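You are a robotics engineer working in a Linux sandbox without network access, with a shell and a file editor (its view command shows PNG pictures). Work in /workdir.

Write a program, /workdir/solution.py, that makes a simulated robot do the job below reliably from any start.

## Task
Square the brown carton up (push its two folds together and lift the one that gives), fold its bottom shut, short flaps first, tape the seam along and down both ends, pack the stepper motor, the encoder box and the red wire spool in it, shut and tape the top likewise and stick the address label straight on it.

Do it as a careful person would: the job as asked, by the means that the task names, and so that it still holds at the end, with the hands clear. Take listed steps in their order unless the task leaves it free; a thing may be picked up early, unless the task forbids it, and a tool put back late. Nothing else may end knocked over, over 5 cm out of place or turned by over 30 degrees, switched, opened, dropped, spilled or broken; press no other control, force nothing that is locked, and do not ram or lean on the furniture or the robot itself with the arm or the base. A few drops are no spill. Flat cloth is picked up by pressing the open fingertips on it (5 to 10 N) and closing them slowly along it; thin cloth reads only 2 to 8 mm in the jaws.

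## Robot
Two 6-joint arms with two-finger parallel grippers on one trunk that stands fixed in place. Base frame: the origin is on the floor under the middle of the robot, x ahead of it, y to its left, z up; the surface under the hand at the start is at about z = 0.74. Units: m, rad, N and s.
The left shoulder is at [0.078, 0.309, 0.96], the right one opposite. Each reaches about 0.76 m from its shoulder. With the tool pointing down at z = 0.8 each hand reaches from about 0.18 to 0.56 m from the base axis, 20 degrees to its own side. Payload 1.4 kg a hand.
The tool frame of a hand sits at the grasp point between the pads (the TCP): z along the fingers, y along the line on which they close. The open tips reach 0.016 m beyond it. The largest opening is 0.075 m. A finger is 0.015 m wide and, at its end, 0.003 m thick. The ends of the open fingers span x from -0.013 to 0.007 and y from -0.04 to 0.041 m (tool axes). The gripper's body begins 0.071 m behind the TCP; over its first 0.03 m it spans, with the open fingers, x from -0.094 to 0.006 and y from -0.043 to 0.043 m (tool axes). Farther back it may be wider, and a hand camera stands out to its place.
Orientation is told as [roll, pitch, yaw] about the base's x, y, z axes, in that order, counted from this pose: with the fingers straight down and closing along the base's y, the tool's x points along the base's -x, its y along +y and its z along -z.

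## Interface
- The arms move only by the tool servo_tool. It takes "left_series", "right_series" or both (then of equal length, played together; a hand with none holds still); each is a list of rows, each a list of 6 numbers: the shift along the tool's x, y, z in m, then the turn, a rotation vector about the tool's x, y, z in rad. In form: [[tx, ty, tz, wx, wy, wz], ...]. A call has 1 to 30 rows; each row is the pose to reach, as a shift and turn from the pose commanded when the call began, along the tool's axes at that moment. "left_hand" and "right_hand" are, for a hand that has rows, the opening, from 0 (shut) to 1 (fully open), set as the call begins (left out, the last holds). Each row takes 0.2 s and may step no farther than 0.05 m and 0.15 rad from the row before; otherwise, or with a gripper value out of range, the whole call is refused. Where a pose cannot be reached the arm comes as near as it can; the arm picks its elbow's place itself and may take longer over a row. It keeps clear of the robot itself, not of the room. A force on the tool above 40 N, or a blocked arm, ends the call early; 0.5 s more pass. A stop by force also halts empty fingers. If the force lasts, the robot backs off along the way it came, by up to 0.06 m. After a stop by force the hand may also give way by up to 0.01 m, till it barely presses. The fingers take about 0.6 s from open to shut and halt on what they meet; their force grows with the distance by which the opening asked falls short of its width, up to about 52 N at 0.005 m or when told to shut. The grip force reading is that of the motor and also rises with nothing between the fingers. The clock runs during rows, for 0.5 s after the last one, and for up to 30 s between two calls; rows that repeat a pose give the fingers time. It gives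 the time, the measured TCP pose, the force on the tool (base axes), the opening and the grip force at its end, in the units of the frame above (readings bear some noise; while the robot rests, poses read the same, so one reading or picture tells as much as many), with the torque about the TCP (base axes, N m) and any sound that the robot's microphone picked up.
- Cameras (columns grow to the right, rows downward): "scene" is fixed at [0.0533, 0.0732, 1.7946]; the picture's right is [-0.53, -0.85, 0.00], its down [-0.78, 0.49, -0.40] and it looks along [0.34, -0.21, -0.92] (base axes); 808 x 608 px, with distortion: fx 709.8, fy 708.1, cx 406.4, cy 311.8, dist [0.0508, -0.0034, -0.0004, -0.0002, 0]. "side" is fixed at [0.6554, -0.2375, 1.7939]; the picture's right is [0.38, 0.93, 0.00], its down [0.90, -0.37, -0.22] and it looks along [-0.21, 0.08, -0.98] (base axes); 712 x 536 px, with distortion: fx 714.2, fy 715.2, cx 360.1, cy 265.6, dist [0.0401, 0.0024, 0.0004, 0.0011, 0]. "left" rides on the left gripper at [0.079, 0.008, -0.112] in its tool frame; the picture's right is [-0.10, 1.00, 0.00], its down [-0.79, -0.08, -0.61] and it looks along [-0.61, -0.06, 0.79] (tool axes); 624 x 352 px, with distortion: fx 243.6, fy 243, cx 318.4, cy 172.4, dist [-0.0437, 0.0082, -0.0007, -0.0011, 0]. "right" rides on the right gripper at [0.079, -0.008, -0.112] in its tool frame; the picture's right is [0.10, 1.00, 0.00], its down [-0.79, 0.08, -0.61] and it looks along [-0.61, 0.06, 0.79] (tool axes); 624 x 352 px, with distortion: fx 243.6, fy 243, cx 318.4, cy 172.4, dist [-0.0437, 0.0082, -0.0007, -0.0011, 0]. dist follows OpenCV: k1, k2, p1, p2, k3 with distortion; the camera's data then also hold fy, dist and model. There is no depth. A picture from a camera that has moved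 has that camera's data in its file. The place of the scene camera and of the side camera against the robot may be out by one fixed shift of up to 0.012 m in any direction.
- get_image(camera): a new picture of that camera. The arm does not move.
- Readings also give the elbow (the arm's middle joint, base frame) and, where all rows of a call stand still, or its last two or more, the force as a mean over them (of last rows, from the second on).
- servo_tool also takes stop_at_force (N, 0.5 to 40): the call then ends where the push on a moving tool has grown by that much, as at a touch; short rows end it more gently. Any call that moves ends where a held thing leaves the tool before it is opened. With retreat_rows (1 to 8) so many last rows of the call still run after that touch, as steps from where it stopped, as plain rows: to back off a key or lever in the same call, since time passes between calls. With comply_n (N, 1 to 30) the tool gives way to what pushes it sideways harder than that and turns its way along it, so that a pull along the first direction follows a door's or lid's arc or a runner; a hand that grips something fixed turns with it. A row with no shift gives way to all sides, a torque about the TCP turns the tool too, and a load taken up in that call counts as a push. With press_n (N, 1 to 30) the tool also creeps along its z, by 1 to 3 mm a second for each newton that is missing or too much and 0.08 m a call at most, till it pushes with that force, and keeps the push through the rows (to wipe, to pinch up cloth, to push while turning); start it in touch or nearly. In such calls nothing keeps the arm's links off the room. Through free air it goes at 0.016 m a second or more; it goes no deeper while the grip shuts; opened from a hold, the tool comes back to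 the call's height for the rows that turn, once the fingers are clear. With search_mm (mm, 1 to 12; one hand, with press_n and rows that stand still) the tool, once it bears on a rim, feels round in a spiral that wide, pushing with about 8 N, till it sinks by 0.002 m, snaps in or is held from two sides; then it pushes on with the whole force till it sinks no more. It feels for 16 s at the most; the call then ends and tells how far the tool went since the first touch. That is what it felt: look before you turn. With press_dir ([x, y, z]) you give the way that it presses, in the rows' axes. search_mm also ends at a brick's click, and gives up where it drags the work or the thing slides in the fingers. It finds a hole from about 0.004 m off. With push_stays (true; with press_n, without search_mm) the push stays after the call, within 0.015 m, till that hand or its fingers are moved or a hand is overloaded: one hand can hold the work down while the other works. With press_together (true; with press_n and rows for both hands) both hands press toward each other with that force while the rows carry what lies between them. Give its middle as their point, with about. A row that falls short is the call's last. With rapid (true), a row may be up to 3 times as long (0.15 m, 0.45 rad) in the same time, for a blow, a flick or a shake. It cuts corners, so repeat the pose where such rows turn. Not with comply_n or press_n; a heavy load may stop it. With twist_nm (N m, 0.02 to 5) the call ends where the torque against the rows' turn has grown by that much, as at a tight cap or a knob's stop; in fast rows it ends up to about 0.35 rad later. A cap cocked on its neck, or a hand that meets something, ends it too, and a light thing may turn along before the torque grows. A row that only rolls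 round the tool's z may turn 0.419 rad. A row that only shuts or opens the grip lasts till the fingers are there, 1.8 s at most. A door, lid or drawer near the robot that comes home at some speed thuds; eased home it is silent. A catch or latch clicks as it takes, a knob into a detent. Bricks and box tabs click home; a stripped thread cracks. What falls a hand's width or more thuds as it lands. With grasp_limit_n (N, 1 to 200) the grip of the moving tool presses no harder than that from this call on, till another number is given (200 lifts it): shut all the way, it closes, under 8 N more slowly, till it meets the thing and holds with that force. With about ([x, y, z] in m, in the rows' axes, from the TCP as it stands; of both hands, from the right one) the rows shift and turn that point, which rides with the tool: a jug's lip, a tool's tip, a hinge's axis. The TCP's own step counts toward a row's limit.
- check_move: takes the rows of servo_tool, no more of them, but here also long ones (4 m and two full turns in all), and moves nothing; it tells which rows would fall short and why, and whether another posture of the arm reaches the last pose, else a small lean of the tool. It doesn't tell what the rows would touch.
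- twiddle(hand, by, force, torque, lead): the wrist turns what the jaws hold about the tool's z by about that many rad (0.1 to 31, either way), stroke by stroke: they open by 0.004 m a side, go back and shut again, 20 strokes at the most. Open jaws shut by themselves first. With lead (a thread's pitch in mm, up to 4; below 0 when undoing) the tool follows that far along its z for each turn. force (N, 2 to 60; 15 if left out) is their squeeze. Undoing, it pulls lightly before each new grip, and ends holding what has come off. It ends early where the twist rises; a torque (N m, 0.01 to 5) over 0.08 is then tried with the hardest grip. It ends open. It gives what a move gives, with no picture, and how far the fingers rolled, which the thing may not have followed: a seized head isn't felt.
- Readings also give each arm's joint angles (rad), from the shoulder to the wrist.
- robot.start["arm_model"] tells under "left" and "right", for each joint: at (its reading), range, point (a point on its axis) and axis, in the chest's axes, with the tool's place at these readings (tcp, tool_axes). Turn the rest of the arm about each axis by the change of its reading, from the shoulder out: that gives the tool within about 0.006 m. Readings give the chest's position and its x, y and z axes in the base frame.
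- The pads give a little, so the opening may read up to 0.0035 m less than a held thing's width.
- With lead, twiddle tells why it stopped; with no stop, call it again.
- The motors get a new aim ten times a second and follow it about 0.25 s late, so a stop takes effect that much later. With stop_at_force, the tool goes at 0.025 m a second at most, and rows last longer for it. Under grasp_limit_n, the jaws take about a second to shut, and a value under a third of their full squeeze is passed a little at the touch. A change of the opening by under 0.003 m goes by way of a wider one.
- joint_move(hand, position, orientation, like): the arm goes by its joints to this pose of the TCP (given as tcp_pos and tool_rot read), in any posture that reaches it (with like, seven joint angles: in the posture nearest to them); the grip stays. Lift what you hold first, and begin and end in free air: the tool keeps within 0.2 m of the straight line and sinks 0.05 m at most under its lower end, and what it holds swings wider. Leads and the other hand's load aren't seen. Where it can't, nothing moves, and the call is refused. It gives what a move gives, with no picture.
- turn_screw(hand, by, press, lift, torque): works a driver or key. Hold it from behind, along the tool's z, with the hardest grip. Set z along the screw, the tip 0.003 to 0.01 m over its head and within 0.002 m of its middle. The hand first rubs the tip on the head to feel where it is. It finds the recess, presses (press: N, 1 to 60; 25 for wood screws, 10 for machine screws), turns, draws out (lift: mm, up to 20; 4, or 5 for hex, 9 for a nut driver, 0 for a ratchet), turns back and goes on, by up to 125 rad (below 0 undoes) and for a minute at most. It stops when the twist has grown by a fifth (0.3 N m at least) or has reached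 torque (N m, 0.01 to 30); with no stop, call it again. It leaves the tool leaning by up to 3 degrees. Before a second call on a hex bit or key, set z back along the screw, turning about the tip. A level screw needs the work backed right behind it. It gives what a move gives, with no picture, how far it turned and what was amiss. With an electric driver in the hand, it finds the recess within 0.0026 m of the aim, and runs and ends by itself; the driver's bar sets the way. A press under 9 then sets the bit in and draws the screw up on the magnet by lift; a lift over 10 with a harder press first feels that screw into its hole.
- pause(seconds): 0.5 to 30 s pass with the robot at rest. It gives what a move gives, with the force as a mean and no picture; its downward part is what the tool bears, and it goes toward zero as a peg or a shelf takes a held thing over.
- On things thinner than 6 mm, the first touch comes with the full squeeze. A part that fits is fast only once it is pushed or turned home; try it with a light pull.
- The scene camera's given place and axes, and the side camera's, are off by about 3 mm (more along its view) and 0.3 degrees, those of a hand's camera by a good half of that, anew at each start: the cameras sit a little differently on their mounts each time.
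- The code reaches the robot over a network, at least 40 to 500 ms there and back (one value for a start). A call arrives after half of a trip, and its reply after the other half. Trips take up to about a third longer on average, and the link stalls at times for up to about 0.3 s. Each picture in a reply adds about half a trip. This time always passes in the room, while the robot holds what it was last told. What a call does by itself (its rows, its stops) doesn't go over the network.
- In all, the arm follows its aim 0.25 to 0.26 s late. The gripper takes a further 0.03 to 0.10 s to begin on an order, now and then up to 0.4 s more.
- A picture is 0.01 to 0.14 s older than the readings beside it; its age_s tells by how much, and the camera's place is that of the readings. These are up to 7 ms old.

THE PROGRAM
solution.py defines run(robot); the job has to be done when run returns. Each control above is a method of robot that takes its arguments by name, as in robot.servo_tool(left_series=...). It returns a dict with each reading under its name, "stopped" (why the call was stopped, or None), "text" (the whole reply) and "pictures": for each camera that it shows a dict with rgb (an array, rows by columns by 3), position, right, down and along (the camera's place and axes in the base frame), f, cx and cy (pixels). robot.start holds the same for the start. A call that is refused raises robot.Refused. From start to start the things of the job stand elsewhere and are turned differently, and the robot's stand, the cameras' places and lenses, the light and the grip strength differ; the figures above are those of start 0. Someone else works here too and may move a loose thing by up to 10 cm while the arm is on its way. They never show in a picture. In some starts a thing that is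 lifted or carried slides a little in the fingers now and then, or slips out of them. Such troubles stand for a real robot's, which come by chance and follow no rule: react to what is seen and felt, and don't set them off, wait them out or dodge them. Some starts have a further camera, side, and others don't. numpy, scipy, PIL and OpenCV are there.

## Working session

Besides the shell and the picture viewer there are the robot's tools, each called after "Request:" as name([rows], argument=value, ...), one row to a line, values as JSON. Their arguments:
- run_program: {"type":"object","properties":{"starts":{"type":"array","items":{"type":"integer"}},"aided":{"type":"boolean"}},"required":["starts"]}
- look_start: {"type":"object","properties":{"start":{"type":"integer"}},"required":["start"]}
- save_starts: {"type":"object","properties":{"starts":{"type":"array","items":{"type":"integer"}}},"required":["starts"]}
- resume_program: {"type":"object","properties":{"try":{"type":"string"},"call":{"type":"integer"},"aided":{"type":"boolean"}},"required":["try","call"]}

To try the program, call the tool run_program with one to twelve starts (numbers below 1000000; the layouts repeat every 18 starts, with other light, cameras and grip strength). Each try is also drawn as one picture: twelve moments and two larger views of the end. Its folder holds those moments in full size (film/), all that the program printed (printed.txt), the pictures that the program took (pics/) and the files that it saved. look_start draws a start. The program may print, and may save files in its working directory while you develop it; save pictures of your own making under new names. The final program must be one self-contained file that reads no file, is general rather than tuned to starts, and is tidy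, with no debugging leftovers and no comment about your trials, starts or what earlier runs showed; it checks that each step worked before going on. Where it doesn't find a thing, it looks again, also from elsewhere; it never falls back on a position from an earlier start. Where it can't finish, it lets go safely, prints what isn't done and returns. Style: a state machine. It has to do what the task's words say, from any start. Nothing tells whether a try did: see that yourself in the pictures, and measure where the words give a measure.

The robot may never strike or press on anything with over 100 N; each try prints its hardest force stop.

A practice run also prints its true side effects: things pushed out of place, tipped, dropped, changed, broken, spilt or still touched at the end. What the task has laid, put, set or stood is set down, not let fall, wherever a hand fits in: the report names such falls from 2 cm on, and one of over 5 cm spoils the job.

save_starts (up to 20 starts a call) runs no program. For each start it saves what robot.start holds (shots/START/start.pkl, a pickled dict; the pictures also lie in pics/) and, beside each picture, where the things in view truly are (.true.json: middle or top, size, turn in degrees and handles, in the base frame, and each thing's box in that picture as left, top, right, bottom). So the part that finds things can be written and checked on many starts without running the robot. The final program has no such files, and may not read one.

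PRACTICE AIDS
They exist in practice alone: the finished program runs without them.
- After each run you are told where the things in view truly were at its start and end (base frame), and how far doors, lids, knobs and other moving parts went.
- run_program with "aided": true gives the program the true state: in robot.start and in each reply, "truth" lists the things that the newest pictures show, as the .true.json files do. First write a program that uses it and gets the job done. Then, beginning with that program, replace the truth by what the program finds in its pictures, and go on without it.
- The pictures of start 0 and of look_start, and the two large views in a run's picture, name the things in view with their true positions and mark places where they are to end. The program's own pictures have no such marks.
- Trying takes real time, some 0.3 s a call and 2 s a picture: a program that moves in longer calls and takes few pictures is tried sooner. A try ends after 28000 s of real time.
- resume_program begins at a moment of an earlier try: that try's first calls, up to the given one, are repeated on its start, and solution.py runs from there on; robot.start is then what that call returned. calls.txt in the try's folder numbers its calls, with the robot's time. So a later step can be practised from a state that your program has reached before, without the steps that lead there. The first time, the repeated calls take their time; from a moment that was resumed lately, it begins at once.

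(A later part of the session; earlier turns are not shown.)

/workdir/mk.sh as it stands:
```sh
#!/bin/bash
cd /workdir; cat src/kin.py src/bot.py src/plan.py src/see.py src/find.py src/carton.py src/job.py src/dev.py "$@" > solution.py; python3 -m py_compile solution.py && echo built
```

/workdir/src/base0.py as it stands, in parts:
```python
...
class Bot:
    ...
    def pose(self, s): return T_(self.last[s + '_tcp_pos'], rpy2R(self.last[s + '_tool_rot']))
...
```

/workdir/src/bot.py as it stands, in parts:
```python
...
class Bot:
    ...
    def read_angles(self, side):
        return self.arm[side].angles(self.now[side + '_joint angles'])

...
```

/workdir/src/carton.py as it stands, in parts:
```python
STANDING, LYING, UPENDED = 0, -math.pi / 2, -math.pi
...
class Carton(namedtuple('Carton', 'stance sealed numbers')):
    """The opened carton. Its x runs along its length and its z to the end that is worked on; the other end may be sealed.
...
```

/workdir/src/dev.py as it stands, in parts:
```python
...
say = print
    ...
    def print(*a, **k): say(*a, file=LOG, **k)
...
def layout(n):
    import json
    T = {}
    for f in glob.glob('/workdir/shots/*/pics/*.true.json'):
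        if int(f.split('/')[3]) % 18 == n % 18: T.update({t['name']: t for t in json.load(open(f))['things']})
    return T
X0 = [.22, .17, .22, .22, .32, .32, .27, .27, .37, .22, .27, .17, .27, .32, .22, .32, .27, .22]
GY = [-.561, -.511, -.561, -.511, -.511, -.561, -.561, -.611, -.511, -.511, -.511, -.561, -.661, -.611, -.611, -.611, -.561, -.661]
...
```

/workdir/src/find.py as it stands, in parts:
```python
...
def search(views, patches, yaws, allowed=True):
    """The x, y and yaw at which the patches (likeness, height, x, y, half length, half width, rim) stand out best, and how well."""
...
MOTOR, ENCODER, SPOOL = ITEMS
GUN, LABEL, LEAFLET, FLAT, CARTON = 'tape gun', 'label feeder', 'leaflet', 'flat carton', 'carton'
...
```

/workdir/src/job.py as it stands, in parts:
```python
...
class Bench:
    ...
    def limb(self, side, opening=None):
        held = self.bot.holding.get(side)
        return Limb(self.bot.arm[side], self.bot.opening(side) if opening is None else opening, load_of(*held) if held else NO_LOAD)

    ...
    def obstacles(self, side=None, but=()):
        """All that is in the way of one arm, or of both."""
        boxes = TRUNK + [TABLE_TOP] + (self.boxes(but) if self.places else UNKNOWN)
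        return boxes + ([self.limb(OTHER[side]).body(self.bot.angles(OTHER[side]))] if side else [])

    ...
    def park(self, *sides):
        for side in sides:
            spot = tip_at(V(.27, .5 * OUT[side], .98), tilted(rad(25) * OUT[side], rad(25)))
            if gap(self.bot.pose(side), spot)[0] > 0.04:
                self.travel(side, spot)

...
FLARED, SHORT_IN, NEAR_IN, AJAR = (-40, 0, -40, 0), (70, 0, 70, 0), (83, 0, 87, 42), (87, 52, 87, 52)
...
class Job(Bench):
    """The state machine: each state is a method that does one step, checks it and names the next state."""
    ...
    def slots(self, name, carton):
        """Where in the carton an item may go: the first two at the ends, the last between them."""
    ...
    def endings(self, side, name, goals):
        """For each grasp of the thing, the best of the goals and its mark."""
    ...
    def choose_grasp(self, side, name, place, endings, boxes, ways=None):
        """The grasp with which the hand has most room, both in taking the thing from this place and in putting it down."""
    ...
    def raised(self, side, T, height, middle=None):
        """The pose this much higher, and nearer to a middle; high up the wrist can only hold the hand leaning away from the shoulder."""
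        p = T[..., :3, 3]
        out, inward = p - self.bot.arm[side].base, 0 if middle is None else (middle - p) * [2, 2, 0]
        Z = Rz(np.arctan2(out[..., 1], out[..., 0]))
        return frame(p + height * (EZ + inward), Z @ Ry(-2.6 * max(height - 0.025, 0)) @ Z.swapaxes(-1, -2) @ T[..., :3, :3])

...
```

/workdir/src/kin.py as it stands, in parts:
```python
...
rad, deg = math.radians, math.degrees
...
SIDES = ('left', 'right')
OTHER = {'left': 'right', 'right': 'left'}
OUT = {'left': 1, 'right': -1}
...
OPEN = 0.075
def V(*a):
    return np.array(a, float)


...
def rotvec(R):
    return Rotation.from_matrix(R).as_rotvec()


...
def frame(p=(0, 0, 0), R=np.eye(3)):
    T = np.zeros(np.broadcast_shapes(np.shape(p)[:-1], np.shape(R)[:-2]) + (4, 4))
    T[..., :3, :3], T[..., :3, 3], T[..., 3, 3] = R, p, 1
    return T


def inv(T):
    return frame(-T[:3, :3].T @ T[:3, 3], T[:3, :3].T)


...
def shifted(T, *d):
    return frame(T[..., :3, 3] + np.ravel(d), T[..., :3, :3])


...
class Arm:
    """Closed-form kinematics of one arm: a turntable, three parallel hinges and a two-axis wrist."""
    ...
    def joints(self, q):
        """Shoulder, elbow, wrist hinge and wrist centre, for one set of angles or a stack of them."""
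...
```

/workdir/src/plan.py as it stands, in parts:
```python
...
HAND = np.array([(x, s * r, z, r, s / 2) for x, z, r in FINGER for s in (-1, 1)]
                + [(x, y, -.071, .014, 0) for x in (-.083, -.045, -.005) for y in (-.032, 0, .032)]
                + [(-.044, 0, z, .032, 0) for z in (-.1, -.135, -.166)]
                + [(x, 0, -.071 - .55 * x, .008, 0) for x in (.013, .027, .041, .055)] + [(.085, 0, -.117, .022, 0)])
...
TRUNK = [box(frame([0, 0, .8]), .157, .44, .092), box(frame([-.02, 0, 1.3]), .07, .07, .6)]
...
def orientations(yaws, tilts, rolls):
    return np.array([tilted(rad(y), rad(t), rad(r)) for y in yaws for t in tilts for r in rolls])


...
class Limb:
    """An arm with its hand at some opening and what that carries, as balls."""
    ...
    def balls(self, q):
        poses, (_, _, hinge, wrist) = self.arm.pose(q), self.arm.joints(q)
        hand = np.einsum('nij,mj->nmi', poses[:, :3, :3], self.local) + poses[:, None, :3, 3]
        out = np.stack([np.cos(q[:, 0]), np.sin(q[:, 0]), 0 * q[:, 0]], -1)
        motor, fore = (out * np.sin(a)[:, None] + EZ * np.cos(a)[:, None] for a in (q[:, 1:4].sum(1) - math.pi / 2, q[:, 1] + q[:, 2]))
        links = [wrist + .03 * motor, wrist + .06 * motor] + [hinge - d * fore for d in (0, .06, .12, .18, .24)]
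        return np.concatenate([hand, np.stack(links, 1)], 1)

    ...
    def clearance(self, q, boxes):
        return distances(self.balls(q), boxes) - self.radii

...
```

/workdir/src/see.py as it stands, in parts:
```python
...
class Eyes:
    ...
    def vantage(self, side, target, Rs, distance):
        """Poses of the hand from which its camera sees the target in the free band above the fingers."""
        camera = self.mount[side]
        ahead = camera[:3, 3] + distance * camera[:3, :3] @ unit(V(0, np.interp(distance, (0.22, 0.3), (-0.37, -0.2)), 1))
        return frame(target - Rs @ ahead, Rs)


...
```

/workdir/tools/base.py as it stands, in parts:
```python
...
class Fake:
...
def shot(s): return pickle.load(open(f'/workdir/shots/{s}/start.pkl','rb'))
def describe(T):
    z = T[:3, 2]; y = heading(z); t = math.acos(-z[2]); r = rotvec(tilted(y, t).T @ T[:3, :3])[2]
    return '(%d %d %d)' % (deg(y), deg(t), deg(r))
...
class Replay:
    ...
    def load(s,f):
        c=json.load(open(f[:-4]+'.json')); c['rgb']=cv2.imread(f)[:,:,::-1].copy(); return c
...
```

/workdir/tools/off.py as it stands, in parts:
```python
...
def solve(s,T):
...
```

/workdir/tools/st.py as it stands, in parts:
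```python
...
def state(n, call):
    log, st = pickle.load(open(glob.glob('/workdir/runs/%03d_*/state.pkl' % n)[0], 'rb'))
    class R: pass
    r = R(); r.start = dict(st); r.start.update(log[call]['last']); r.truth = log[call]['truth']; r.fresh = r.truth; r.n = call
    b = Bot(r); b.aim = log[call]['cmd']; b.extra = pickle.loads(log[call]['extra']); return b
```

```bash
cd /workdir; cat src/kin.py | sed -n 95,212p; cat src/carton.py
```

```text
    return np.column_stack([np.cross(y, z), y, z])


def tilted(yaw, tilt, roll=0.0):
    """Tool axes that point `tilt` out of the vertical towards the heading `yaw`."""
    return Rz(yaw) @ Ry(-tilt) @ R_DOWN @ Rz(roll)


def tip_at(p, R):
    return frame(np.asarray(p) - 0.016 * R[..., 2], R)


def tip_of(T):
    return apply(T, [0, 0, 0.016])


def on_table(x, y, yaw=0.0, lift=0.0):
    return frame([x, y, TABLE + lift], Rz(yaw))


def between(A, B, t):
    w = rotvec(A[:3, :3].T @ B[:3, :3])
    return frame(A[:3, 3] + t * (B[:3, 3] - A[:3, 3]), A[:3, :3] @ rot(t * w))


def gap(A, B):
    return norm(A[:3, 3] - B[:3, 3]), norm(rotvec(A[:3, :3].T @ B[:3, :3]))


class Arm:
    """Closed-form kinematics of one arm: a turntable, three parallel hinges and a two-axis wrist."""
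    JOINTS = [0, 1, 3, 4, 5, 6]
    STIFFNESS = V(80, 80, 80, 10, 10, 10)

    def __init__(self, start, side):
        model = start['arm_model'][side]
        chest = frame(start['chest position'], np.array(start['chest axes']).T)
        mirror = math.copysign(1, model['axis'][0][2])
        self.sign = V(mirror, 1, 1, 1, mirror, mirror)
        q = self.angles(model['at'])
        pts = apply(chest, np.array(model['point'])[self.JOINTS])
        self.lo, self.hi = np.sort([self.angles(ends) for ends in np.array(model['range']).T], axis=0)
        self.hi[2] = min(self.hi[2], rad(156))
        self.base = V(pts[0, 0], pts[0, 1], pts[1, 2])
        flat = (pts - self.base) @ Rz(q[0])
        upper, fore = flat[2] - flat[1], flat[3] - flat[2]
        self.ahead, self.upper, self.fore = flat[1, 0], norm(upper), norm(fore)
        self.bend = math.atan2(fore[0], fore[2]) - q[1] - q[2]
        self.drop = -(Ry(q[1:4].sum() - math.pi).T @ (flat[4] - flat[3]))[2]
        self.wrist = np.zeros(3)
        self.wrist = apply(inv(frame(apply(chest, model['tcp']), self.pose(q)[:3, :3])), self.joints(q)[3])

    def angles(self, readings):
        return self.sign * (np.array(readings)[self.JOINTS] - [0, 0, 0, 0, math.pi / 2, 0])

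    def joints(self, q):
        """Shoulder, elbow, wrist hinge and wrist centre, for one set of angles or a stack of them."""
        q = np.asarray(q)
        out = np.stack([np.cos(q[..., 0]), np.sin(q[..., 0]), 0 * q[..., 0]], -1)
        points = [self.base + self.ahead * out]
        slope = np.cumsum(q[..., 1:4], -1) + [0, self.bend, 0]
        for k, length in enumerate((self.upper, self.fore, self.drop)):
            points.append(points[-1] + length * (out * np.sin(slope[..., k, None]) + EZ * np.cos(slope[..., k, None])))
        return np.array(points)

    def pose(self, q):
        q = np.asarray(q)
        R = about(2, q[..., 0]) @ about(1, q[..., 1:4].sum(-1) - math.pi) @ about(0, -q[..., 4]) @ about(2, -q[..., 5]) @ R_DOWN
        return frame(self.joints(q)[3] - R @ self.wrist, R)

    def solve(self, T):
        """Joint angles for a pose or a stack of poses, and the room (rad) left to the nearest limit."""
        T = np.asarray(T)
        R = T[..., :3, :3]
        w = T[..., :3, 3] + R @ self.wrist - self.base
        q1 = np.arctan2(w[..., 1], w[..., 0])
        out = np.stack([np.cos(q1), np.sin(q1), 0 * q1], -1)
        side = np.stack([-np.sin(q1), np.cos(q1), 0 * q1], -1)
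        lateral = np.einsum('...i,...ij->...j', side, R)
        q5 = -np.arcsin(np.clip(lateral[..., 2], -1, 1))
        q6 = np.arctan2(lateral[..., 0], lateral[..., 1])
        pitch = np.arctan2((out * R[..., 2]).sum(-1), R[..., 2, 2]) % (2 * math.pi)
        r = np.hypot(w[..., 0], w[..., 1]) - self.ahead - self.drop * np.sin(pitch)
        h = w[..., 2] - self.drop * np.cos(pitch)
        c = (r * r + h * h - self.upper ** 2 - self.fore ** 2) / (2 * self.upper * self.fore)
        elbow = np.arccos(np.clip(c, -1, 0.98))
        q2 = np.arctan2(r, h) - np.arctan2(self.fore * np.sin(elbow), self.upper + self.fore * np.cos(elbow))
        q3 = elbow - self.bend
        q = np.stack([q1, q2, q3, pitch - q2 - q3, q5, q6], -1)
        room = np.minimum(q - self.lo, self.hi - q).min(-1)
        return q, np.minimum(room, 4 * (0.97 - c))

    def slips(self, q):
        """What each of the arm's flaws adds to the joint angles in this posture, or a stack of them.

        The flaws: six offsets of the joints, three tilts and three shifts of the mount, and a wrist that reads unevenly."""
        T, (shoulder, elbow, hinge, wrist) = self.pose(q), self.joints(q)
        out = about(2, q[..., 0])[..., 0]
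        side, fixed = np.cross(EZ, out), [axis + 0 * out for axis in (EX, EY, EZ)]
        axes = [(fixed[2], self.base), (side, shoulder), (side, elbow), (side, hinge), (np.cross(side, wrist - hinge) / self.drop, wrist),
                (T[..., :3, 2], wrist), (fixed[0], self.base), (fixed[1], self.base), (out, shoulder)]
        motions = np.stack([np.concatenate([np.cross(axis, T[..., :3, 3] - point), 0.2 * axis], -1) for axis, point in axes]
                           + [np.concatenate([axis, 0 * axis], -1) for axis in fixed], -2)
        joints = motions[..., :6, :]
        mount = np.linalg.solve(joints @ joints.swapaxes(-1, -2) + 4e-5 * np.eye(6), joints @ motions[..., 6:, :].swapaxes(-1, -2))
        own = np.eye(6) + 0 * mount
        return np.concatenate([own, mount, own[..., 4:5] * np.sin(q[..., 4, None, None])], -1)

    def within(self, q):
        return np.clip(q, self.lo + 0.03, self.hi - 0.03)

    def loaded(self, T, force, point=(0, 0, 0.016)):
        """The aim with which the soft arm stays at T while these points of the hand exert these forces."""
        q = self.solve(T)[0]
        here = apply(self.pose(q), point)
        torque = V(*[np.sum((apply(self.pose(q + d), point) - here) * force) for d in 1e-4 * np.eye(6)]) / 1e-4
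        # An aim that lies too far beyond the hand would count as a blocked arm.
        return self.pose(q + torque / self.STIFFNESS * min(1, 0.095 / max(gap(T, self.pose(q + torque / self.STIFFNESS))[0], 1e-6)))


STANDING, LYING, UPENDED = 0, -math.pi / 2, -math.pi
# The walls and their flaps, by number.
END, FAR_SIDE, NEAR_SIDE = {'left': 0, 'right': 2}, 1, 3


class Carton(namedtuple('Carton', 'stance sealed numbers')):
    """The opened carton. Its x runs along its length and its z to the end that is worked on; the other end may be sealed.

    The stance is its turn about x; the numbers are x, y, yaw, shear and the folds of the four flaps at that end."""

    def changed(self, **values):
        numbers = self.numbers.copy()
        for name, value in values.items():
            numbers[{'place': slice(0, 3), 'shear': 3, 'folds': slice(4, 8)}[name]] = value
        return self._replace(numbers=numbers)

    def slack(self):
        """Whether nothing keeps it square yet."""
        return not self.sealed and self.numbers[4] < 0.5

    def folded(self):
        """Whether both long flaps have been folded down, even if they have sprung back part of the way."""
        return min(self.numbers[5::2]) > rad(38)

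    def leaning(self, shear):
        """The lying carton at another shear, with its lower wall where it is."""
        shift = SHORT * (math.sin(shear) - math.sin(self.numbers[3])) * level(self.numbers[2])
        return self.changed(place=self.numbers[:3] + shift, shear=shear)

    def turned(self, stance):
        """The half sealed carton in another stance, filling the same room."""
        shift = FLAP / 2 * (math.sin(stance) - math.sin(self.stance)) * level(self.numbers[2] + math.pi / 2)
        return self._replace(stance=stance).changed(place=self.numbers[:3] + shift)

    def walls(self):
        """The middle of each wall's inner face, with x pointing out."""
        shear = self.numbers[3]
        across = SHORT * level(math.pi / 2 + shear)
        return [frame(LONG * EX, Rz(shear)), frame(-across, Rz(-math.pi / 2)), frame(-LONG * EX, Rz(math.pi + shear)), frame(across, Rz(math.pi / 2))]

    def panels(self):
        """Walls and flaps in the carton's own frame."""
        panels = []
        for k, wall in enumerate(self.walls()):
            width = LONG if k % 2 else SHORT
            panels.append((wall @ frame([BOARD / 2, 0, 0]), V(BOARD / 2, width, WALL / 2)))
            for end, fold in ((1, self.numbers[4 + k]), (-1, self.sealed * math.pi / 2)):
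                hinge = wall @ frame([0, 0, end * WALL / 2], Ry(-end * fold))
                panels.append((hinge @ frame([BOARD / 2, 0, end * FLAP / 2]), V(BOARD / 2, width - .002, FLAP / 2)))
        return panels

    def grounded(self, T):
        """The pose, raised or lowered until the carton rests on the table."""
        low = min((T @ P)[2, 3] - np.abs((T @ P)[2, :3]) @ half for P, half in self.panels())
        return shifted(T, 0, 0, TABLE - low)

    def pose(self):
        return self.grounded(on_table(*self.numbers[:3]) @ frame(R=Rx(self.stance)))

    def rim(self):
        return self.pose() @ frame([0, 0, WALL / 2])

    def lid(self):
        return self.rim() @ frame([0, 0, BOARD])

    def floor(self):
        return self.pose() @ frame([0, 0, BOARD - WALL / 2])

    def hinge(self, k, fold):
        """A flap's frame at its hinge: z runs up the flap and x out of its outer face."""
        return self.pose() @ self.walls()[k] @ frame([0, 0, WALL / 2], Ry(-fold))

    def boxes(self):
        T = self.pose()
        return [box(T @ P, *half) for P, half in self.panels()]

    def model(self, spread):
        return Model(lambda numbers: solids(self._replace(numbers=numbers).boxes()), like_card, self.numbers, spread)
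```

```bash
cd /workdir; cat > tools/n1.py <<'E'
exec(open('/workdir/tools/base.py').read())
START=11
st=shot(11); j=Job(Fake(st)); j.note=lambda *a:print(*a)
T=layout(11); x0,gy=X0[11],GY[11]
pl=lambda n,d=0: V(*T[n]['centre'][:2], rad(T[n]['yaw']+d))
j.places={GUN:V(x0+.224,gy,rad(10)),LABEL:pl('address label',-90),LEAFLET:V(x0+.41,gy+.3,0),SPOOL:V(.231,.198,0)}
j.front,j.left=x0,gy+.79
j.carton=Carton(STANDING,True,np.r_[.38,-.153,rad(90),0,np.radians(FLARED)])
j.packed={MOTOR:frame([.08,0,0]),ENCODER:frame([-.075,0,0])}
goals=j.slots(SPOOL,j.carton)
for s in SIDES:
    e=j.endings(s,SPOOL,goals); p=j.choose_grasp(s,SPOOL,j.places[SPOOL],e,j.obstacles(None,[SPOOL]))
    print(s,p.mark,e[1].max(),describe(p.pose),np.degrees(j.bot.arm[s].solve(p.pose)[0]).round())
    above=shifted(j.eyes.vantage(s,V(*j.places[SPOOL][:2],p.pose[2,3]),p.pose[:3,:3],.19),0,0,.01)
    L=j.limb(s,OPEN)
    for P in (above,j.raised(s,p.pose,.06),j.raised(s,p.pose,.025),p.pose):
        q=j.bot.arm[s].solve(P)[0]; c=L.clearance(q[None],TRUNK)[0]; k=c.argmin()
        print('  ',P[:3,3],np.degrees(q).round(),'clear %.3f ball %d/%d at'%(c[k],k,len(HAND)),L.balls(q[None])[0][k], j.bot.arm[s].joints(q)[1:].round(3).tolist())
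print(j.bot.arm['left'].lo,j.bot.arm['left'].hi,j.bot.arm['right'].lo,j.bot.arm['right'].hi)
E
python3 tools/n1.py; grep -h "would meet\|out of reach" runs/*/log.txt | sed 's/^#[0-9]* //' | sed 's/[0-9.]\+/N/g' | sort | uniq -c | sort -rn | head
```

```text
left 0.06514203391613424 0.030142033916134243 (0 0 70) [-38.  15. 143.  21.  -0.  32.]
   [0.235 0.177 0.848] [-41.   4. 132.  44.  -0.  29.] clear 0.023 ball 12/37 at [0.191 0.157 0.893] [[0.089, 0.275, 1.223], [0.251, 0.136, 1.088], [0.251, 0.136, 1.014]]
   [0.231 0.198 0.828] [-38.  -2. 143.  34.  -1.  32.] clear 0.015 ball 12/37 at [0.183 0.18  0.87 ] [[0.07, 0.292, 1.224], [0.228, 0.169, 1.07], [0.233, 0.164, 0.997]]
   [0.231 0.198 0.793] [-38.  10. 142.  29.  -0.  32.] clear 0.019 ball 12/37 at [0.187 0.178 0.838] [[0.112, 0.26, 1.22], [0.246, 0.157, 1.033], [0.246, 0.157, 0.959]]
   [0.231 0.198 0.768] [-38.  15. 143.  21.  -0.  32.] clear 0.019 ball 12/37 at [0.187 0.178 0.813] [[0.131, 0.245, 1.214], [0.246, 0.157, 1.008], [0.246, 0.157, 0.934]]
right 0.6166500125264777 0.6817499999999995 (70 11 0) [71. 71. 41. 57.  0.  1.]
   [0.232 0.206 0.849] [71. 70. 25. 73.  0.  1.] clear 0.013 ball 13/37 at [0.181 0.207 0.891] [[0.146, -0.047, 1.052], [0.226, 0.189, 1.091], [0.231, 0.204, 1.018]]
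   [0.231 0.198 0.828] [71. 59. 50. 53.  0.  1.] clear 0.014 ball 13/37 at [0.182 0.206 0.872] [[0.14, -0.067, 1.096], [0.222, 0.17, 1.071], [0.229, 0.191, 1.0]]
   [0.231 0.198 0.793] [71. 70. 37. 61.  0.  1.] clear 0.015 ball 36/37 at [0.194 0.097 0.89 ] [[0.147, -0.047, 1.051], [0.229, 0.191, 1.037], [0.234, 0.206, 0.965]]
   [0.231 0.198 0.768] [71. 71. 41. 57.  0.  1.] clear 0.015 ball 36/37 at [0.194 0.097 0.865] [[0.148, -0.045, 1.046], [0.229, 0.191, 1.012], [0.234, 0.206, 0.94]]
[-3.019 -1.536  0.035 -1.536 -1.536 -2.059] [2.583 2.059 2.723 1.536 1.536 2.059] [-2.583 -1.536  0.035 -1.536 -1.536 -2.059] [3.019 2.059 2.723 1.536 1.536 2.059]
     10 NOTE left hand out of reach, approached as far as the arm can: row N (row N: the arm would meet the robot's body; short by N m and N rad)
      9 drawing back: a move ended early: out of reach
      8 take_label: a pose is out of reach
      8 pack: a move ended early: out of reach
      7 tape: a move ended early: out of reach
      7 NOTE right hand out of reach, approached as far as the arm can: row N (row N: the arm would meet the other arm; short by N m and N rad)
      6 fold_long: a pose is out of reach
      5 NOTE right hand out of reach, approached as far as the arm can: row N (row N: the arm would meet the robot's body; short by N m and N rad)
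      5     raise Trouble('a move ended early: %s' % (selfNnow['stopped'] or 'out of reach'))
      4 NOTE left hand out of reach, approached as far as the arm can: row N (row N: the arm would meet the other arm; short by N m and N rad)
```

```bash
cd /workdir; cat > exp/p1.py <<'E'
def main(j):
    b=j.bot; j.park(*SIDES); rng=np.random.default_rng(START); out=[]; t0=time.time()
    Rs=orientations(range(-180,180,15),range(0,61,10),range(-180,180,20))
    while len(out)<260 and time.time()-t0<200:
        side=SIDES[int(rng.random()<.6)]; arm=b.arm[side]
        R=Rs[rng.integers(len(Rs))]; y=rng.uniform(-.35,.27)*-OUT[side]; z=rng.choice([.77,.8,.84,.9,.97])
        if rng.random()<.5: y=rng.uniform(.1,.27)*-OUT[side]
        P=frame([[x,y,z] for x in np.linspace(.35,.12,24)],R[None].repeat(24,0)); q,room=arm.solve(P)
        ok=room>.06
        if not ok[12]: continue
        a=12
        while a>0 and ok[a-1]: a-=1
        e=12
        while e<23 and ok[e+1]: e+=1
        q=q[a:e+1]
        if len(q)<8: continue
        q0=arm.solve(b.sent[side])[0]; Q=np.r_[np.linspace(q0,q[0],7)[1:-1],q]
        rows=[[float(x) for x in (*D[:3,3],*rotvec(D[:3,:3]))] for D in inv(b.sent[side])@arm.pose(Q)]
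        try: r=b.robot.r.check_move(**{side+'_series':rows})['text']
        except Exception as ex: r='EX %s'%ex
        out.append((side,Q,r,b.read_angles(OTHER[side])))
    pickle.dump(out,open('probe.pkl','wb')); say(len(out),time.time()-t0)
E
./mk.sh exp/p1.py; grep -n "^SIDES\|^OUT\|^OTHER" src/kin.py
```

```text
built
15:SIDES = ('left', 'right')
16:OTHER = {'left': 'right', 'right': 'left'}
17:OUT = {'left': 1, 'right': -1}
```

Request:
run_program(starts=[11,227], aided=true)

```text
start 11: the program crashed; ended at 0 s after 0 calls; force stops 0; side effects: none; picture: runs/056_start11/film.png
truly, at the start (base frame, m): brown carton middle [0.315, -0.195, 0.742], turned 0.0 degrees; stepper motor middle [0.415, -0.026, 0.77], turned 58.0 degrees; brown carton inside top [0.315, -0.235, 0.823], turned 0.0 degrees; encoder box middle [0.273, 0.139, 0.762], turned -104.0 degrees; red wire spool middle [0.32, 0.009, 0.759], turned -23.0 degrees; address label middle [0.483, 0.118, 0.815], turned -77.0 degrees; brown carton left wall middle [0.285, -0.195, 0.748], turned to 2.0 degrees (shut 90.0, open 0.0); brown carton left top flap middle [0.286, -0.113, 0.748], turned to 0.0 degrees (shut 90.0, open 0.0); brown carton left bottom flap middle [0.284, -0.277, 0.748], turned to 0.0 degrees (shut 90.0, open 0.0); brown carton front top flap middle [0.316, -0.109, 0.742], turned to 0.0 degrees (shut 90.0, open 0.0); brown carton front bottom flap middle [0.314, -0.282, 0.742], turned to 0.1 degrees (shut 90.0, open 0.0); brown carton back wall middle [0.475, -0.197, 0.751], turned to 178.0 degrees (shut 90.0, open 0.0); brown carton back top flap middle [0.476, -0.11, 0.751], turned to 0.0 degrees (shut 90.0, open 0.0); brown carton back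 bottom flap middle [0.474, -0.283, 0.751], turned to 0.0 degrees (shut 90.0, open 0.0); brown carton right top flap middle [0.506, -0.114, 0.745], turned to 0.3 degrees (shut 90.0, open 0.0); brown carton right bottom flap middle [0.504, -0.279, 0.745], turned to 0.0 degrees (shut 90.0, open 0.0)
truly, at the end (base frame, m): brown carton middle [0.315, -0.195, 0.742], turned 0.0 degrees; stepper motor middle [0.415, -0.026, 0.77], turned 58.0 degrees; brown carton inside top [0.315, -0.235, 0.823], turned 0.0 degrees; encoder box middle [0.273, 0.139, 0.762], turned -104.0 degrees; red wire spool middle [0.32, 0.009, 0.759], turned -23.0 degrees; address label middle [0.483, 0.118, 0.815], turned -77.0 degrees; brown carton left wall middle [0.285, -0.195, 0.748], turned to 2.0 degrees (shut 90.0, open 0.0); brown carton left top flap middle [0.286, -0.113, 0.748], turned to 0.0 degrees (shut 90.0, open 0.0); brown carton left bottom flap middle [0.284, -0.277, 0.748], turned to 0.0 degrees (shut 90.0, open 0.0); brown carton front top flap middle [0.316, -0.109, 0.742], turned to 0.0 degrees (shut 90.0, open 0.0); brown carton front bottom flap middle [0.314, -0.282, 0.742], turned to 0.1 degrees (shut 90.0, open 0.0); brown carton back wall middle [0.475, -0.197, 0.751], turned to 178.0 degrees (shut 90.0, open 0.0); brown carton back top flap middle [0.476, -0.11, 0.751], turned to 0.0 degrees (shut 90.0, open 0.0); brown carton back bottom flap middle [0.474, -0.283, 0.751], turned to 0.0 degrees (shut 90.0, open 0.0); brown carton right top flap middle [0.506, -0.114, 0.745], turned to 0.3 degrees (shut 90.0, open 0.0); brown carton right bottom flap middle [0.504, -0.279, 0.745], turned to 0.0 degrees (shut 90.0, open 0.0)
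truly, parts that move: brown carton left wall turns from 90 (shut) to 0 (open) degrees: 2 at the start, 2 to 2 on the way, 2 at the end; brown carton left top flap turns from 90 (shut) to 0 (open) degrees: 0 at the start, 0 to 0 on the way, 0 at the end; brown carton left bottom flap turns from 90 (shut) to 0 (open) degrees: 0 at the start, 0 to 0 on the way, 0 at the end; brown carton front top flap turns from 90 (shut) to 0 (open) degrees: 0 at the start, 0 to 0 on the way, 0 at the end; brown carton front bottom flap turns from 90 (shut) to 0 (open) degrees: 0.1 at the start, 0.1 to 0.1 on the way, 0.1 at the end; brown carton back wall turns from 90 (shut) to 0 (open) degrees: 178 at the start, 178 to 178 on the way, 178 at the end; brown carton back top flap turns from 90 (shut) to 0 (open) degrees: 0 at the start, 0 to 0 on the way, 0 at the end; brown carton back bottom flap turns from 90 (shut) to 0 (open) degrees: 0 at the start, 0 to 0 on the way, 0 at the end
Traceback (most recent call last):
KeyError: 'run'

start 227: the program crashed; ended at 0 s after 0 calls; force stops 0; side effects: none; picture: runs/056_start227/film.png
truly, at the start (base frame, m): brown carton middle [0.315, -0.195, 0.742], turned 0.0 degrees; stepper motor middle [0.415, -0.026, 0.77], turned 58.0 degrees; brown carton inside top [0.315, -0.235, 0.823], turned 0.0 degrees; encoder box middle [0.273, 0.139, 0.762], turned -104.0 degrees; red wire spool middle [0.32, 0.009, 0.759], turned -23.0 degrees; address label middle [0.483, 0.118, 0.815], turned -77.0 degrees; brown carton left wall middle [0.285, -0.195, 0.748], turned to 2.0 degrees (shut 90.0, open 0.0); brown carton left bottom flap middle [0.284, -0.277, 0.748], turned to 0.0 degrees (shut 90.0, open 0.0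); brown carton front bottom flap middle [0.314, -0.282, 0.742], turned to 0.1 degrees (shut 90.0, open 0.0); brown carton left top flap middle [0.286, -0.113, 0.748], turned to 0.0 degrees (shut 90.0, open 0.0); brown carton front top flap middle [0.316, -0.109, 0.742], turned to 0.0 degrees (shut 90.0, open 0.0); brown carton back wall middle [0.475, -0.197, 0.751], turned to 178.0 degrees (shut 90.0, open 0.0); brown carton back bottom flap middle [0.474, -0.283, 0.751], turned to 0.0 degrees (shut 90.0, open 0.0); brown carton back top flap middle [0.476, -0.11, 0.751], turned to 0.0 degrees (shut 90.0, open 0.0); brown carton right bottom flap middle [0.504, -0.279, 0.745], turned to 0.0 degrees (shut 90.0, open 0.0); brown carton right top flap middle [0.506, -0.114, 0.745], turned to 0.3 degrees (shut 90.0, open 0.0)
truly, at the end (base frame, m): brown carton middle [0.315, -0.195, 0.742], turned 0.0 degrees; stepper motor middle [0.415, -0.026, 0.77], turned 58.0 degrees; brown carton inside top [0.315, -0.235, 0.823], turned 0.0 degrees; encoder box middle [0.273, 0.139, 0.762], turned -104.0 degrees; red wire spool middle [0.32, 0.009, 0.759], turned -23.0 degrees; address label middle [0.483, 0.118, 0.815], turned -77.0 degrees; brown carton left wall middle [0.285, -0.195, 0.748], turned to 2.0 degrees (shut 90.0, open 0.0); brown carton left bottom flap middle [0.284, -0.277, 0.748], turned to 0.0 degrees (shut 90.0, open 0.0); brown carton front bottom flap middle [0.314, -0.282, 0.742], turned to 0.1 degrees (shut 90.0, open 0.0); brown carton left top flap middle [0.286, -0.113, 0.748], turned to 0.0 degrees (shut 90.0, open 0.0); brown carton front top flap middle [0.316, -0.109, 0.742], turned to 0.0 degrees (shut 90.0, open 0.0); brown carton back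 wall middle [0.475, -0.197, 0.751], turned to 178.0 degrees (shut 90.0, open 0.0); brown carton back bottom flap middle [0.474, -0.283, 0.751], turned to 0.0 degrees (shut 90.0, open 0.0); brown carton back top flap middle [0.476, -0.11, 0.751], turned to 0.0 degrees (shut 90.0, open 0.0); brown carton right bottom flap middle [0.504, -0.279, 0.745], turned to 0.0 degrees (shut 90.0, open 0.0); brown carton right top flap middle [0.506, -0.114, 0.745], turned to 0.3 degrees (shut 90.0, open 0.0)
truly, parts that move: brown carton left wall turns from 90 (shut) to 0 (open) degrees: 2 at the start, 2 to 2 on the way, 2 at the end; brown carton left bottom flap turns from 90 (shut) to 0 (open) degrees: 0 at the start, 0 to 0 on the way, 0 at the end; brown carton front bottom flap turns from 90 (shut) to 0 (open) degrees: 0.1 at the start, 0.1 to 0.1 on the way, 0.1 at the end; brown carton left top flap turns from 90 (shut) to 0 (open) degrees: 0 at the start, 0 to 0 on the way, 0 at the end; brown carton front top flap turns from 90 (shut) to 0 (open) degrees: 0 at the start, 0 to 0 on the way, 0 at the end; brown carton back wall turns from 90 (shut) to 0 (open) degrees: 178 at the start, 178 to 178 on the way, 178 at the end; brown carton back bottom flap turns from 90 (shut) to 0 (open) degrees: 0 at the start, 0 to 0 on the way, 0 at the end; brown carton back top flap turns from 90 (shut) to 0 (open) degrees: 0 at the start, 0 to 0 on the way, 0 at the end
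Traceback (most recent call last):
KeyError: 'run'
```

```bash
cd /workdir; sed -i '1i def run(robot): harness(robot, Dev, main)' exp/p1.py; sed -i 's/len(out)<260 and time.time()-t0<200/len(out)<500 and time.time()-t0<240/' exp/p1.py; ./mk.sh exp/p1.py
```

```text
built
```

Request:
run_program(starts=[227], aided=true)

```text
start 227: the program ran to its end; ended at 47 s after 502 calls; force stops 0; side effects: none; picture: runs/057_start227/film.png
truly, at the start (base frame, m): brown carton middle [0.315, -0.195, 0.742], turned 0.0 degrees; stepper motor middle [0.415, -0.026, 0.77], turned 58.0 degrees; brown carton inside top [0.315, -0.235, 0.823], turned 0.0 degrees; encoder box middle [0.273, 0.139, 0.762], turned -104.0 degrees; red wire spool middle [0.32, 0.009, 0.759], turned -23.0 degrees; address label middle [0.483, 0.118, 0.815], turned -77.0 degrees; brown carton left wall middle [0.285, -0.195, 0.748], turned to 2.0 degrees (shut 90.0, open 0.0); brown carton left bottom flap middle [0.284, -0.277, 0.748], turned to 0.0 degrees (shut 90.0, open 0.0); brown carton front bottom flap middle [0.314, -0.282, 0.742], turned to 0.1 degrees (shut 90.0, open 0.0); brown carton left top flap middle [0.286, -0.113, 0.748], turned to 0.0 degrees (shut 90.0, open 0.0); brown carton front top flap middle [0.316, -0.109, 0.742], turned to 0.0 degrees (shut 90.0, open 0.0); brown carton back wall middle [0.475, -0.197, 0.751], turned to 178.0 degrees (shut 90.0, open 0.0); brown carton back bottom flap middle [0.474, -0.283, 0.751], turned to 0.0 degrees (shut 90.0, open 0.0); brown carton back top flap middle [0.476, -0.11, 0.751], turned to 0.0 degrees (shut 90.0, open 0.0); brown carton right bottom flap middle [0.504, -0.279, 0.745], turned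 to 0.0 degrees (shut 90.0, open 0.0); brown carton right top flap middle [0.506, -0.114, 0.745], turned to 0.3 degrees (shut 90.0, open 0.0)
truly, at the end (base frame, m): brown carton middle [0.315, -0.195, 0.742], turned 0.0 degrees; stepper motor middle [0.415, -0.026, 0.77], turned 58.0 degrees; brown carton inside top [0.315, -0.235, 0.823], turned 0.0 degrees; encoder box middle [0.273, 0.139, 0.762], turned -104.0 degrees; red wire spool middle [0.32, 0.009, 0.759], turned -23.0 degrees; address label middle [0.483, 0.118, 0.815], turned -77.0 degrees; red tape gun middle [0.394, -0.561, 0.769], turned 10.0 degrees; brown carton left bottom flap middle [0.284, -0.277, 0.748], turned to 0.0 degrees (shut 90.0, open 0.0); brown carton front bottom flap middle [0.314, -0.282, 0.742], turned to 0.1 degrees (shut 90.0, open 0.0); brown carton back bottom flap middle [0.474, -0.283, 0.751], turned to 0.0 degrees (shut 90.0, open 0.0); brown carton left wall middle [0.285, -0.195, 0.748], turned to 2.0 degrees (shut 90.0, open 0.0); brown carton right bottom flap middle [0.504, -0.279, 0.745], turned to 0.0 degrees (shut 90.0, open 0.0); brown carton back wall middle [0.475, -0.197, 0.751], turned to 178.0 degrees (shut 90.0, open 0.0)
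truly, parts that move: brown carton left wall turns from 90 (shut) to 0 (open) degrees: 2 at the start, 2 to 2 on the way, 2 at the end; brown carton left bottom flap turns from 90 (shut) to 0 (open) degrees: 0 at the start, 0 to 0 on the way, 0 at the end; brown carton front bottom flap turns from 90 (shut) to 0 (open) degrees: 0.1 at the start, 0.1 to 0.1 on the way, 0.1 at the end; brown carton left top flap turns from 90 (shut) to 0 (open) degrees: 0 at the start, 0 to 0 on the way, 0 at the end; brown carton front top flap turns from 90 (shut) to 0 (open) degrees: 0 at the start, 0 to 0 on the way, 0 at the end; brown carton back wall turns from 90 (shut) to 0 (open) degrees: 178 at the start, 178 to 178 on the way, 178 at the end; brown carton back bottom flap turns from 90 (shut) to 0 (open) degrees: 0 at the start, 0 to 0 on the way, 0 at the end; brown carton back top flap turns from 90 (shut) to 0 (open) degrees: 0 at the start, 0 to 0 on the way, 0 at the end
500 216.5331690311432
```

```bash
cd /workdir; cat > tools/n2.py <<'E'
exec(open('/workdir/tools/base.py').read())
out=pickle.load(open('runs/057_start227/probe.pkl','rb'))
st=pickle.load(open('runs/057_start227/state.pkl','rb'))['start']
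arms={s:Arm(st,s) for s in SIDES}
if len(sys.argv)>1:
    for o in out[:4]: print(o[0],len(o[1]),o[2][:500]); print()
E
python3 tools/n2.py 1
```

```text
left 29 left hand would fall short: row 21, 22, 23, 24, 25, 26, 27, 28, 29 (row 21: the arm would meet the robot's body; short by 0.009 m and 0.0 rad; no clear posture reaches the last pose from here)

left 18 left hand would fall short: row 17, 18 (row 17: the arm would meet the robot's body; short by 0.009 m and 0.0 rad; no clear posture reaches the last pose from here; it does with the tool turned by [0.14, 0.506, 0.0] rad about the base axes)

right 28 right hand would fall short: row 10, 11, 12, 13, 14, 15, 16, 17, 18, 19, 20, 21, 22, 23, 24, 25, 26, 27, 28 (row 10: the arm would meet the robot's body; short by 0.009 m and 0.0 rad; no clear posture reaches the last pose from here)

right 25 right hand would fall short: row 6, 7, 8, 9, 10, 11, 12, 13, 14, 15, 16, 17, 18, 19, 20, 21, 22, 23, 24, 25 (row 6: joint 4 at its end (1 is at the shoulder); short by 0.11 m and 3.56 rad; another posture of the arm reaches the last pose)
```

```bash
cd /workdir; cat >> tools/n2.py <<'E'
B=[];OK=[]
kinds=Counter()
for side,Q,r,qo in out:
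    m=re.search(r'\(row (\d+): ([^;]*); short by ([\d.]+)',r)
    if not m: kinds['free']+=1; OK+=[(side,q,qo) for q in Q[5:]]; continue
    k=int(m[1])-1; kinds[m[2]]+=1
    OK+=[(side,q,qo) for q in Q[5:k]]
    if 'meet' in m[2] and k>=6:
        f=np.clip(1-float(m[3])/.01,0,1); B.append((side,Q[k-1]+f*(Q[k]-Q[k-1]),qo,'body' in m[2],Q[k]))
if __name__=='__main__' and 'QUIET' not in globals():
  print(kinds,len(B))
  R=[]
  for side,q,qo,body,_ in B:
    L=Limb(arms[side],OPEN); c=L.clearance(q[None],TRUNK if body else [Limb(arms[OTHER[side]],OPEN).body(qo)])[0]; k=c.argmin()
    R.append((c[k],side[0],body,k,L.balls(q[None])[0][k],np.degrees(q).round(),arms[side].pose(q)[:3,3],arms[side].joints(q)[1]))
  R.sort(key=lambda r:-r[0])
  print(np.percentile([r[0] for r in R],[0,10,25,50,75,90,95,100]))
  for r in R[:40]: print('%.3f'%r[0],*r[1:])
E
python3 tools/n2.py
```

```text
Counter({"the arm would meet the robot's body": 326, 'free': 109, 'joint 6 at its end (1 is at the shoulder)': 27, 'the arm would meet the other arm': 15, "the arm can't take that pose from this posture": 12, 'joint 4 at its end (1 is at the shoulder)': 7, 'joint 4, 6 at its end (1 is at the shoulder)': 4}) 335
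[-0.069 -0.026 -0.009  0.002  0.009  0.018  0.057  0.183]
0.183 l False 39 [ 0.133 -0.207  1.002] [-82.  69.  48.  75. -59. -23.] [ 0.255 -0.114  0.84 ] [0.098 0.037 1.057]
0.168 l False 38 [ 0.138 -0.241  0.964] [-82.  54.  78.  13. -53.  31.] [ 0.278 -0.186  0.84 ] [0.094 0.068 1.113]
0.166 r False 19 [0.132 0.255 1.009] [ 81.  30. 105. -15.   5.  23.] [0.145 0.249 0.9  ] [ 0.084 -0.149  1.188]
0.164 r False 38 [0.244 0.237 1.018] [ 71.  56.  57.  49.   9. 105.] [0.23  0.248 0.84 ] [ 0.137 -0.075  1.109]
0.127 r False 38 [0.118 0.261 1.055] [84. 51. 67. 16. 45. -5.] [0.238 0.258 0.9  ] [ 0.083 -0.076  1.127]
0.124 l False 38 [ 0.12  -0.264  1.045] [-84.  52.  67.  15. -44.  26.] [ 0.25  -0.256  0.9  ] [0.084 0.072 1.121]
0.116 r False 38 [0.113 0.181 1.134] [ 84.  29.  91.   0.   8. -36.] [0.17  0.267 0.97 ] [ 0.076 -0.153  1.191]
0.108 r False 18 [0.171 0.321 1.001] [ 84.  52.  51.  41.  38. -78.] [0.255 0.259 0.97 ] [ 0.083 -0.072  1.121]
0.108 l False 38 [ 0.109 -0.245  1.109] [-85.  46.  57.  52. -32.  73.] [ 0.23 -0.22  0.97] [0.078 0.092 1.145]
0.098 r False 38 [0.112 0.187 1.153] [84. 28. 83. 21. 18. 36.] [0.145 0.242 0.97 ] [ 0.075 -0.156  1.192]
0.098 r False 38 [0.14  0.205 1.156] [81. 33. 76. 21.  5.  4.] [0.16  0.262 0.97 ] [ 0.086 -0.137  1.181]
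0.076 r False 38 [0.132 0.237 1.161] [82. 43. 55. 45. 14. 38.] [0.15  0.263 0.97 ] [ 0.086 -0.103  1.155]
0.073 l False 38 [ 0.12  -0.244  1.155] [-84.  46.  47.  57.  -4.  52.] [ 0.168 -0.244  0.97 ] [0.083 0.091 1.142]
0.072 r False 38 [0.129 0.245 1.161] [83. 45. 50. 47. 14. -2.] [0.174 0.256 0.97 ] [ 0.086 -0.094  1.146]
0.070 r False 38 [0.122 0.247 1.157] [84. 47. 47. 53. 24. 11.] [0.18 0.24 0.97] [ 0.084 -0.09   1.142]
0.062 r True 1 [ 0.136 -0.283  0.957] [ 11. -31. 129.  82.   0. -44.] [ 0.167 -0.31   0.97 ] [-0.054 -0.322  1.186]
0.062 l True 1 [0.128 0.324 0.957] [ 33. -33. 130.  83.   0. -62.] [0.169 0.324 0.97 ] [-0.046  0.232  1.18 ]
0.055 r True 18 [ 0.114 -0.367  0.955] [-66. -23. 141.  79. -37.  63.] [ 0.216 -0.329  0.97 ] [ 0.027 -0.225  1.204]
0.052 l True 1 [0.192 0.321 0.935] [ 11. -69. 148.  63. -12. -94.] [0.216 0.323 0.97 ] [-0.162  0.255  1.054]
0.049 r True 1 [ 0.178 -0.302  0.939] [   1.  -60.  142.   71.  -14. -105.] [ 0.207 -0.298  0.97 ] [-0.149 -0.305  1.091]
0.042 l True 34 [0.185 0.271 0.934] [-12.  -3. 142.  42.   0.  -2.] [0.225 0.264 0.84 ] [0.065 0.299 1.224]
0.027 r True 36 [ 0.126 -0.242  0.941] [  5. -16. 151.  35.   1.  24.] [ 0.225 -0.271  0.84 ] [ 0.009 -0.304  1.214]
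0.026 r True 2 [ 0.186 -0.387  0.887] [-16. -17. 137.  60.   0. -11.] [ 0.194 -0.347  0.9  ] [ 0.005 -0.284  1.213]
0.022 r True 19 [0.187 0.23  0.828] [ 74.  65.  49.  56.  17. -43.] [0.278 0.176 0.8  ] [ 0.132 -0.05   1.07 ]
0.021 r True 22 [0.192 0.157 0.808] [ 72.  59.  70.  50.  20. -53.] [0.284 0.103 0.77 ] [ 0.135 -0.066  1.096]
0.020 r True 22 [ 0.191 -0.071  0.857] [ 62.  17. 130.  33.  30. -68.] [ 0.289 -0.126  0.84 ] [ 0.107 -0.213  1.212]
0.020 l True 18 [ 0.185 -0.093  0.805] [-66.  47.  91.  48.  -8.  33.] [ 0.248 -0.011  0.77 ] [0.145 0.106 1.141]
0.019 r True 3 [ 0.179 -0.235  0.887] [ 15. -17. 137.  59.   0. -10.] [ 0.2  -0.27  0.9 ] [ 0.007 -0.314  1.213]
0.019 r True 19 [0.184 0.145 0.812] [ 66.  41. 111. -12.  -6. -67.] [0.285 0.15  0.77 ] [ 0.138 -0.122  1.158]
0.019 l True 28 [0.19  0.398 0.874] [ 50.   5. 147.  33.  40.  -3.] [0.24  0.348 0.84 ] [0.087 0.332 1.223]
0.018 r True 18 [ 0.183 -0.416  0.856] [-38.  -2. 147.  37. -20.  62.] [ 0.249 -0.33   0.84 ] [ 0.069 -0.307  1.224]
0.018 l True 18 [ 0.183 -0.157  0.822] [-68.  58.  66.  56.   0.  52.] [ 0.265 -0.106  0.77 ] [0.153 0.074 1.099]
0.018 l True 18 [0.183 0.152 0.822] [-34.  11. 148.  21.   0.  71.] [0.249 0.223 0.77 ] [0.12  0.26  1.219]
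0.018 l True 18 [0.183 0.084 0.822] [-49.  22. 133.  26.   0.  76.] [0.269 0.127 0.77 ] [0.138 0.212 1.205]
0.018 r True 19 [0.183 0.159 0.852] [ 68.  55.  66.  60.   0. -47.] [0.26  0.101 0.8  ] [ 0.149 -0.082  1.113]
0.017 l True 19 [0.182 0.328 0.797] [ 19.  25. 146.  27.  25. -93.] [0.254 0.25  0.77 ] [0.184 0.341 1.2  ]
0.017 r True 19 [0.182 0.138 0.806] [ 70.  62.  61.  61.   9. -65.] [0.28  0.105 0.77 ] [ 0.148 -0.062  1.083]
0.017 r True 19 [0.182 0.172 0.852] [ 68.  59.  57.  64.   0. -52.] [0.264 0.121 0.8  ] [ 0.151 -0.07   1.094]
0.017 r True 19 [ 0.182 -0.035  0.835] [ 50.  26. 125.  33.  -9. -55.] [ 0.238 -0.103  0.77 ] [ 0.148 -0.195  1.197]
0.017 l True 18 [ 0.182 -0.087  0.852] [-55.  40. 127. -35.  41.  51.] [ 0.248 -0.118  0.77 ] [0.168 0.145 1.163]
```

```bash
cd /workdir; cat > tools/n3.py <<'E'
QUIET=1
exec(open('/workdir/tools/n2.py').read())
L={s:Limb(arms[s],OPEN) for s in SIDES}
print(arms['left'].base,arms['left'].ahead)
oth=[(s,q) for s,q,qo,body,_ in B if not body]
def cl(items,c,own):
    r=[]
    for s in SIDES:
        Q=np.array([i[1] for i in items if i[0]==s])
        if len(Q): r.append(L[s].clearance(Q,[(np.array(c)*[1,OUT[s]*(1 if own else -1),1],np.zeros(len(c)))] if len(c)!=3 else 1/0).min(1))
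    return np.concatenate(r)
best=[]
for x in (.04,.06,.08):
  for y in (.28,.3,.32):
    for zs in ([.92],[.96],[1.0],[.92,1.0],[.92,.98,1.04,1.1],[.92,.98,1.04,1.1,1.16,1.22]):
        c=[[x,y,z] for z in zs]; d=cl(oth,c,0); o=cl(OK,c,0)
        best.append(((o<d.max()).sum(),x,y,zs,np.sort(d).round(3)))
best.sort(key=lambda b:b[0])
for b in best[:4]: print(b)
own=[(s,q) for s,q,qo,body,_ in B if body and L[s].clearance(q[None],TRUNK).min()>.023]
for zs in ([.92],[.96],[1.0],[.92,1.0]):
    c=[[.06,.3,z] for z in zs]; d=cl(own,c,1); print(zs,np.sort(d).round(3),(cl(OK,c,1)<d.max()).sum(),len(OK))
q=np.radians([[71,70,25,73,0,1],[71,59,50,53,0,1],[71,70,37,61,0,1],[71,71,41,57,0,1]])
print(cl([('right',x) for x in q],[[.06,.3,z] for z in best[0][3]],0))
print(np.degrees(out[0][3]).round(), arms['right'].joints(out[0][3]))
# per ball: largest clearance at a refusal where that ball is the nearest, and least clearance in free poses
C=np.concatenate([L[s].clearance(np.array([i[1] for i in OK if i[0]==s]),TRUNK) for s in SIDES])
print((C.min(0)*1e3).round().astype(int))
CB=np.concatenate([L[s].clearance(np.array([i[1] for i in B if i[0]==s and i[3]]),TRUNK) for s in SIDES])
print(np.percentile((CB-C.min(0)).min(1),[0,25,50,75,90,95]))
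print((L['right'].clearance(q,TRUNK)-C.min(0)).min(1),(L['right'].clearance(q,TRUNK)-C.min(0)).argmin(1))
E
python3 tools/n3.py
```

```text
[0.06 0.3  0.96] 0.019958113493112405
(np.int64(58), 0.08, 0.32, [0.92, 1.0], array([0.043, 0.046, 0.051, 0.052, 0.053, 0.053, 0.054, 0.055, 0.056, 0.061, 0.062, 0.064, 0.065, 0.065, 0.069]))
(np.int64(59), 0.08, 0.32, [0.92, 0.98, 1.04, 1.1], array([0.027, 0.033, 0.036, 0.036, 0.044, 0.045, 0.047, 0.048, 0.05 , 0.053, 0.055, 0.056, 0.056, 0.057, 0.064]))
(np.int64(61), 0.08, 0.32, [0.92, 0.98, 1.04, 1.1, 1.16, 1.22], array([0.027, 0.033, 0.036, 0.036, 0.044, 0.045, 0.047, 0.048, 0.048, 0.05 , 0.053, 0.055, 0.056, 0.057, 0.064]))
(np.int64(62), 0.08, 0.3, [0.92, 0.98, 1.04, 1.1, 1.16, 1.22], array([0.013, 0.018, 0.02 , 0.027, 0.029, 0.031, 0.031, 0.032, 0.034, 0.035, 0.04 , 0.041, 0.043, 0.044, 0.049]))
[0.92] [0.069 0.07  0.077 0.078 0.085 0.091 0.093 0.094] 112 6212
[0.96] [0.062 0.063 0.067 0.068 0.069 0.071 0.078 0.078] 46 6212
[1.0] [0.043 0.055 0.063 0.064 0.07  0.072 0.081 0.084] 68 6212
[0.92, 1.0] [0.043 0.055 0.063 0.064 0.069 0.07  0.07  0.081] 91 6212
[0.139 0.142 0.156 0.161]
[-46. -10. 111.  56.  -8. -19.] [[ 0.074 -0.314  0.96 ]
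 [ 0.042 -0.282  1.22 ]
 [ 0.217 -0.462  1.233]
 [ 0.238 -0.483  1.165]]
[-61 -61 -53 -53 -56 -56 -73 -73 -63 -63 -78 -78 -58 -58 -58 -58 -55 -55 -48 -48 -35 -35 -40 -35 -35 -35 -35 -35 -35 -31 -46 -59 -22 -21 -26 -32 -72 -66 -64 -64 -74 -69 -62 -29]
[-0.004  0.036  0.052  0.061  0.069  0.074]
[0.067 0.061 0.062 0.06 ] [28 28 28 28]
```

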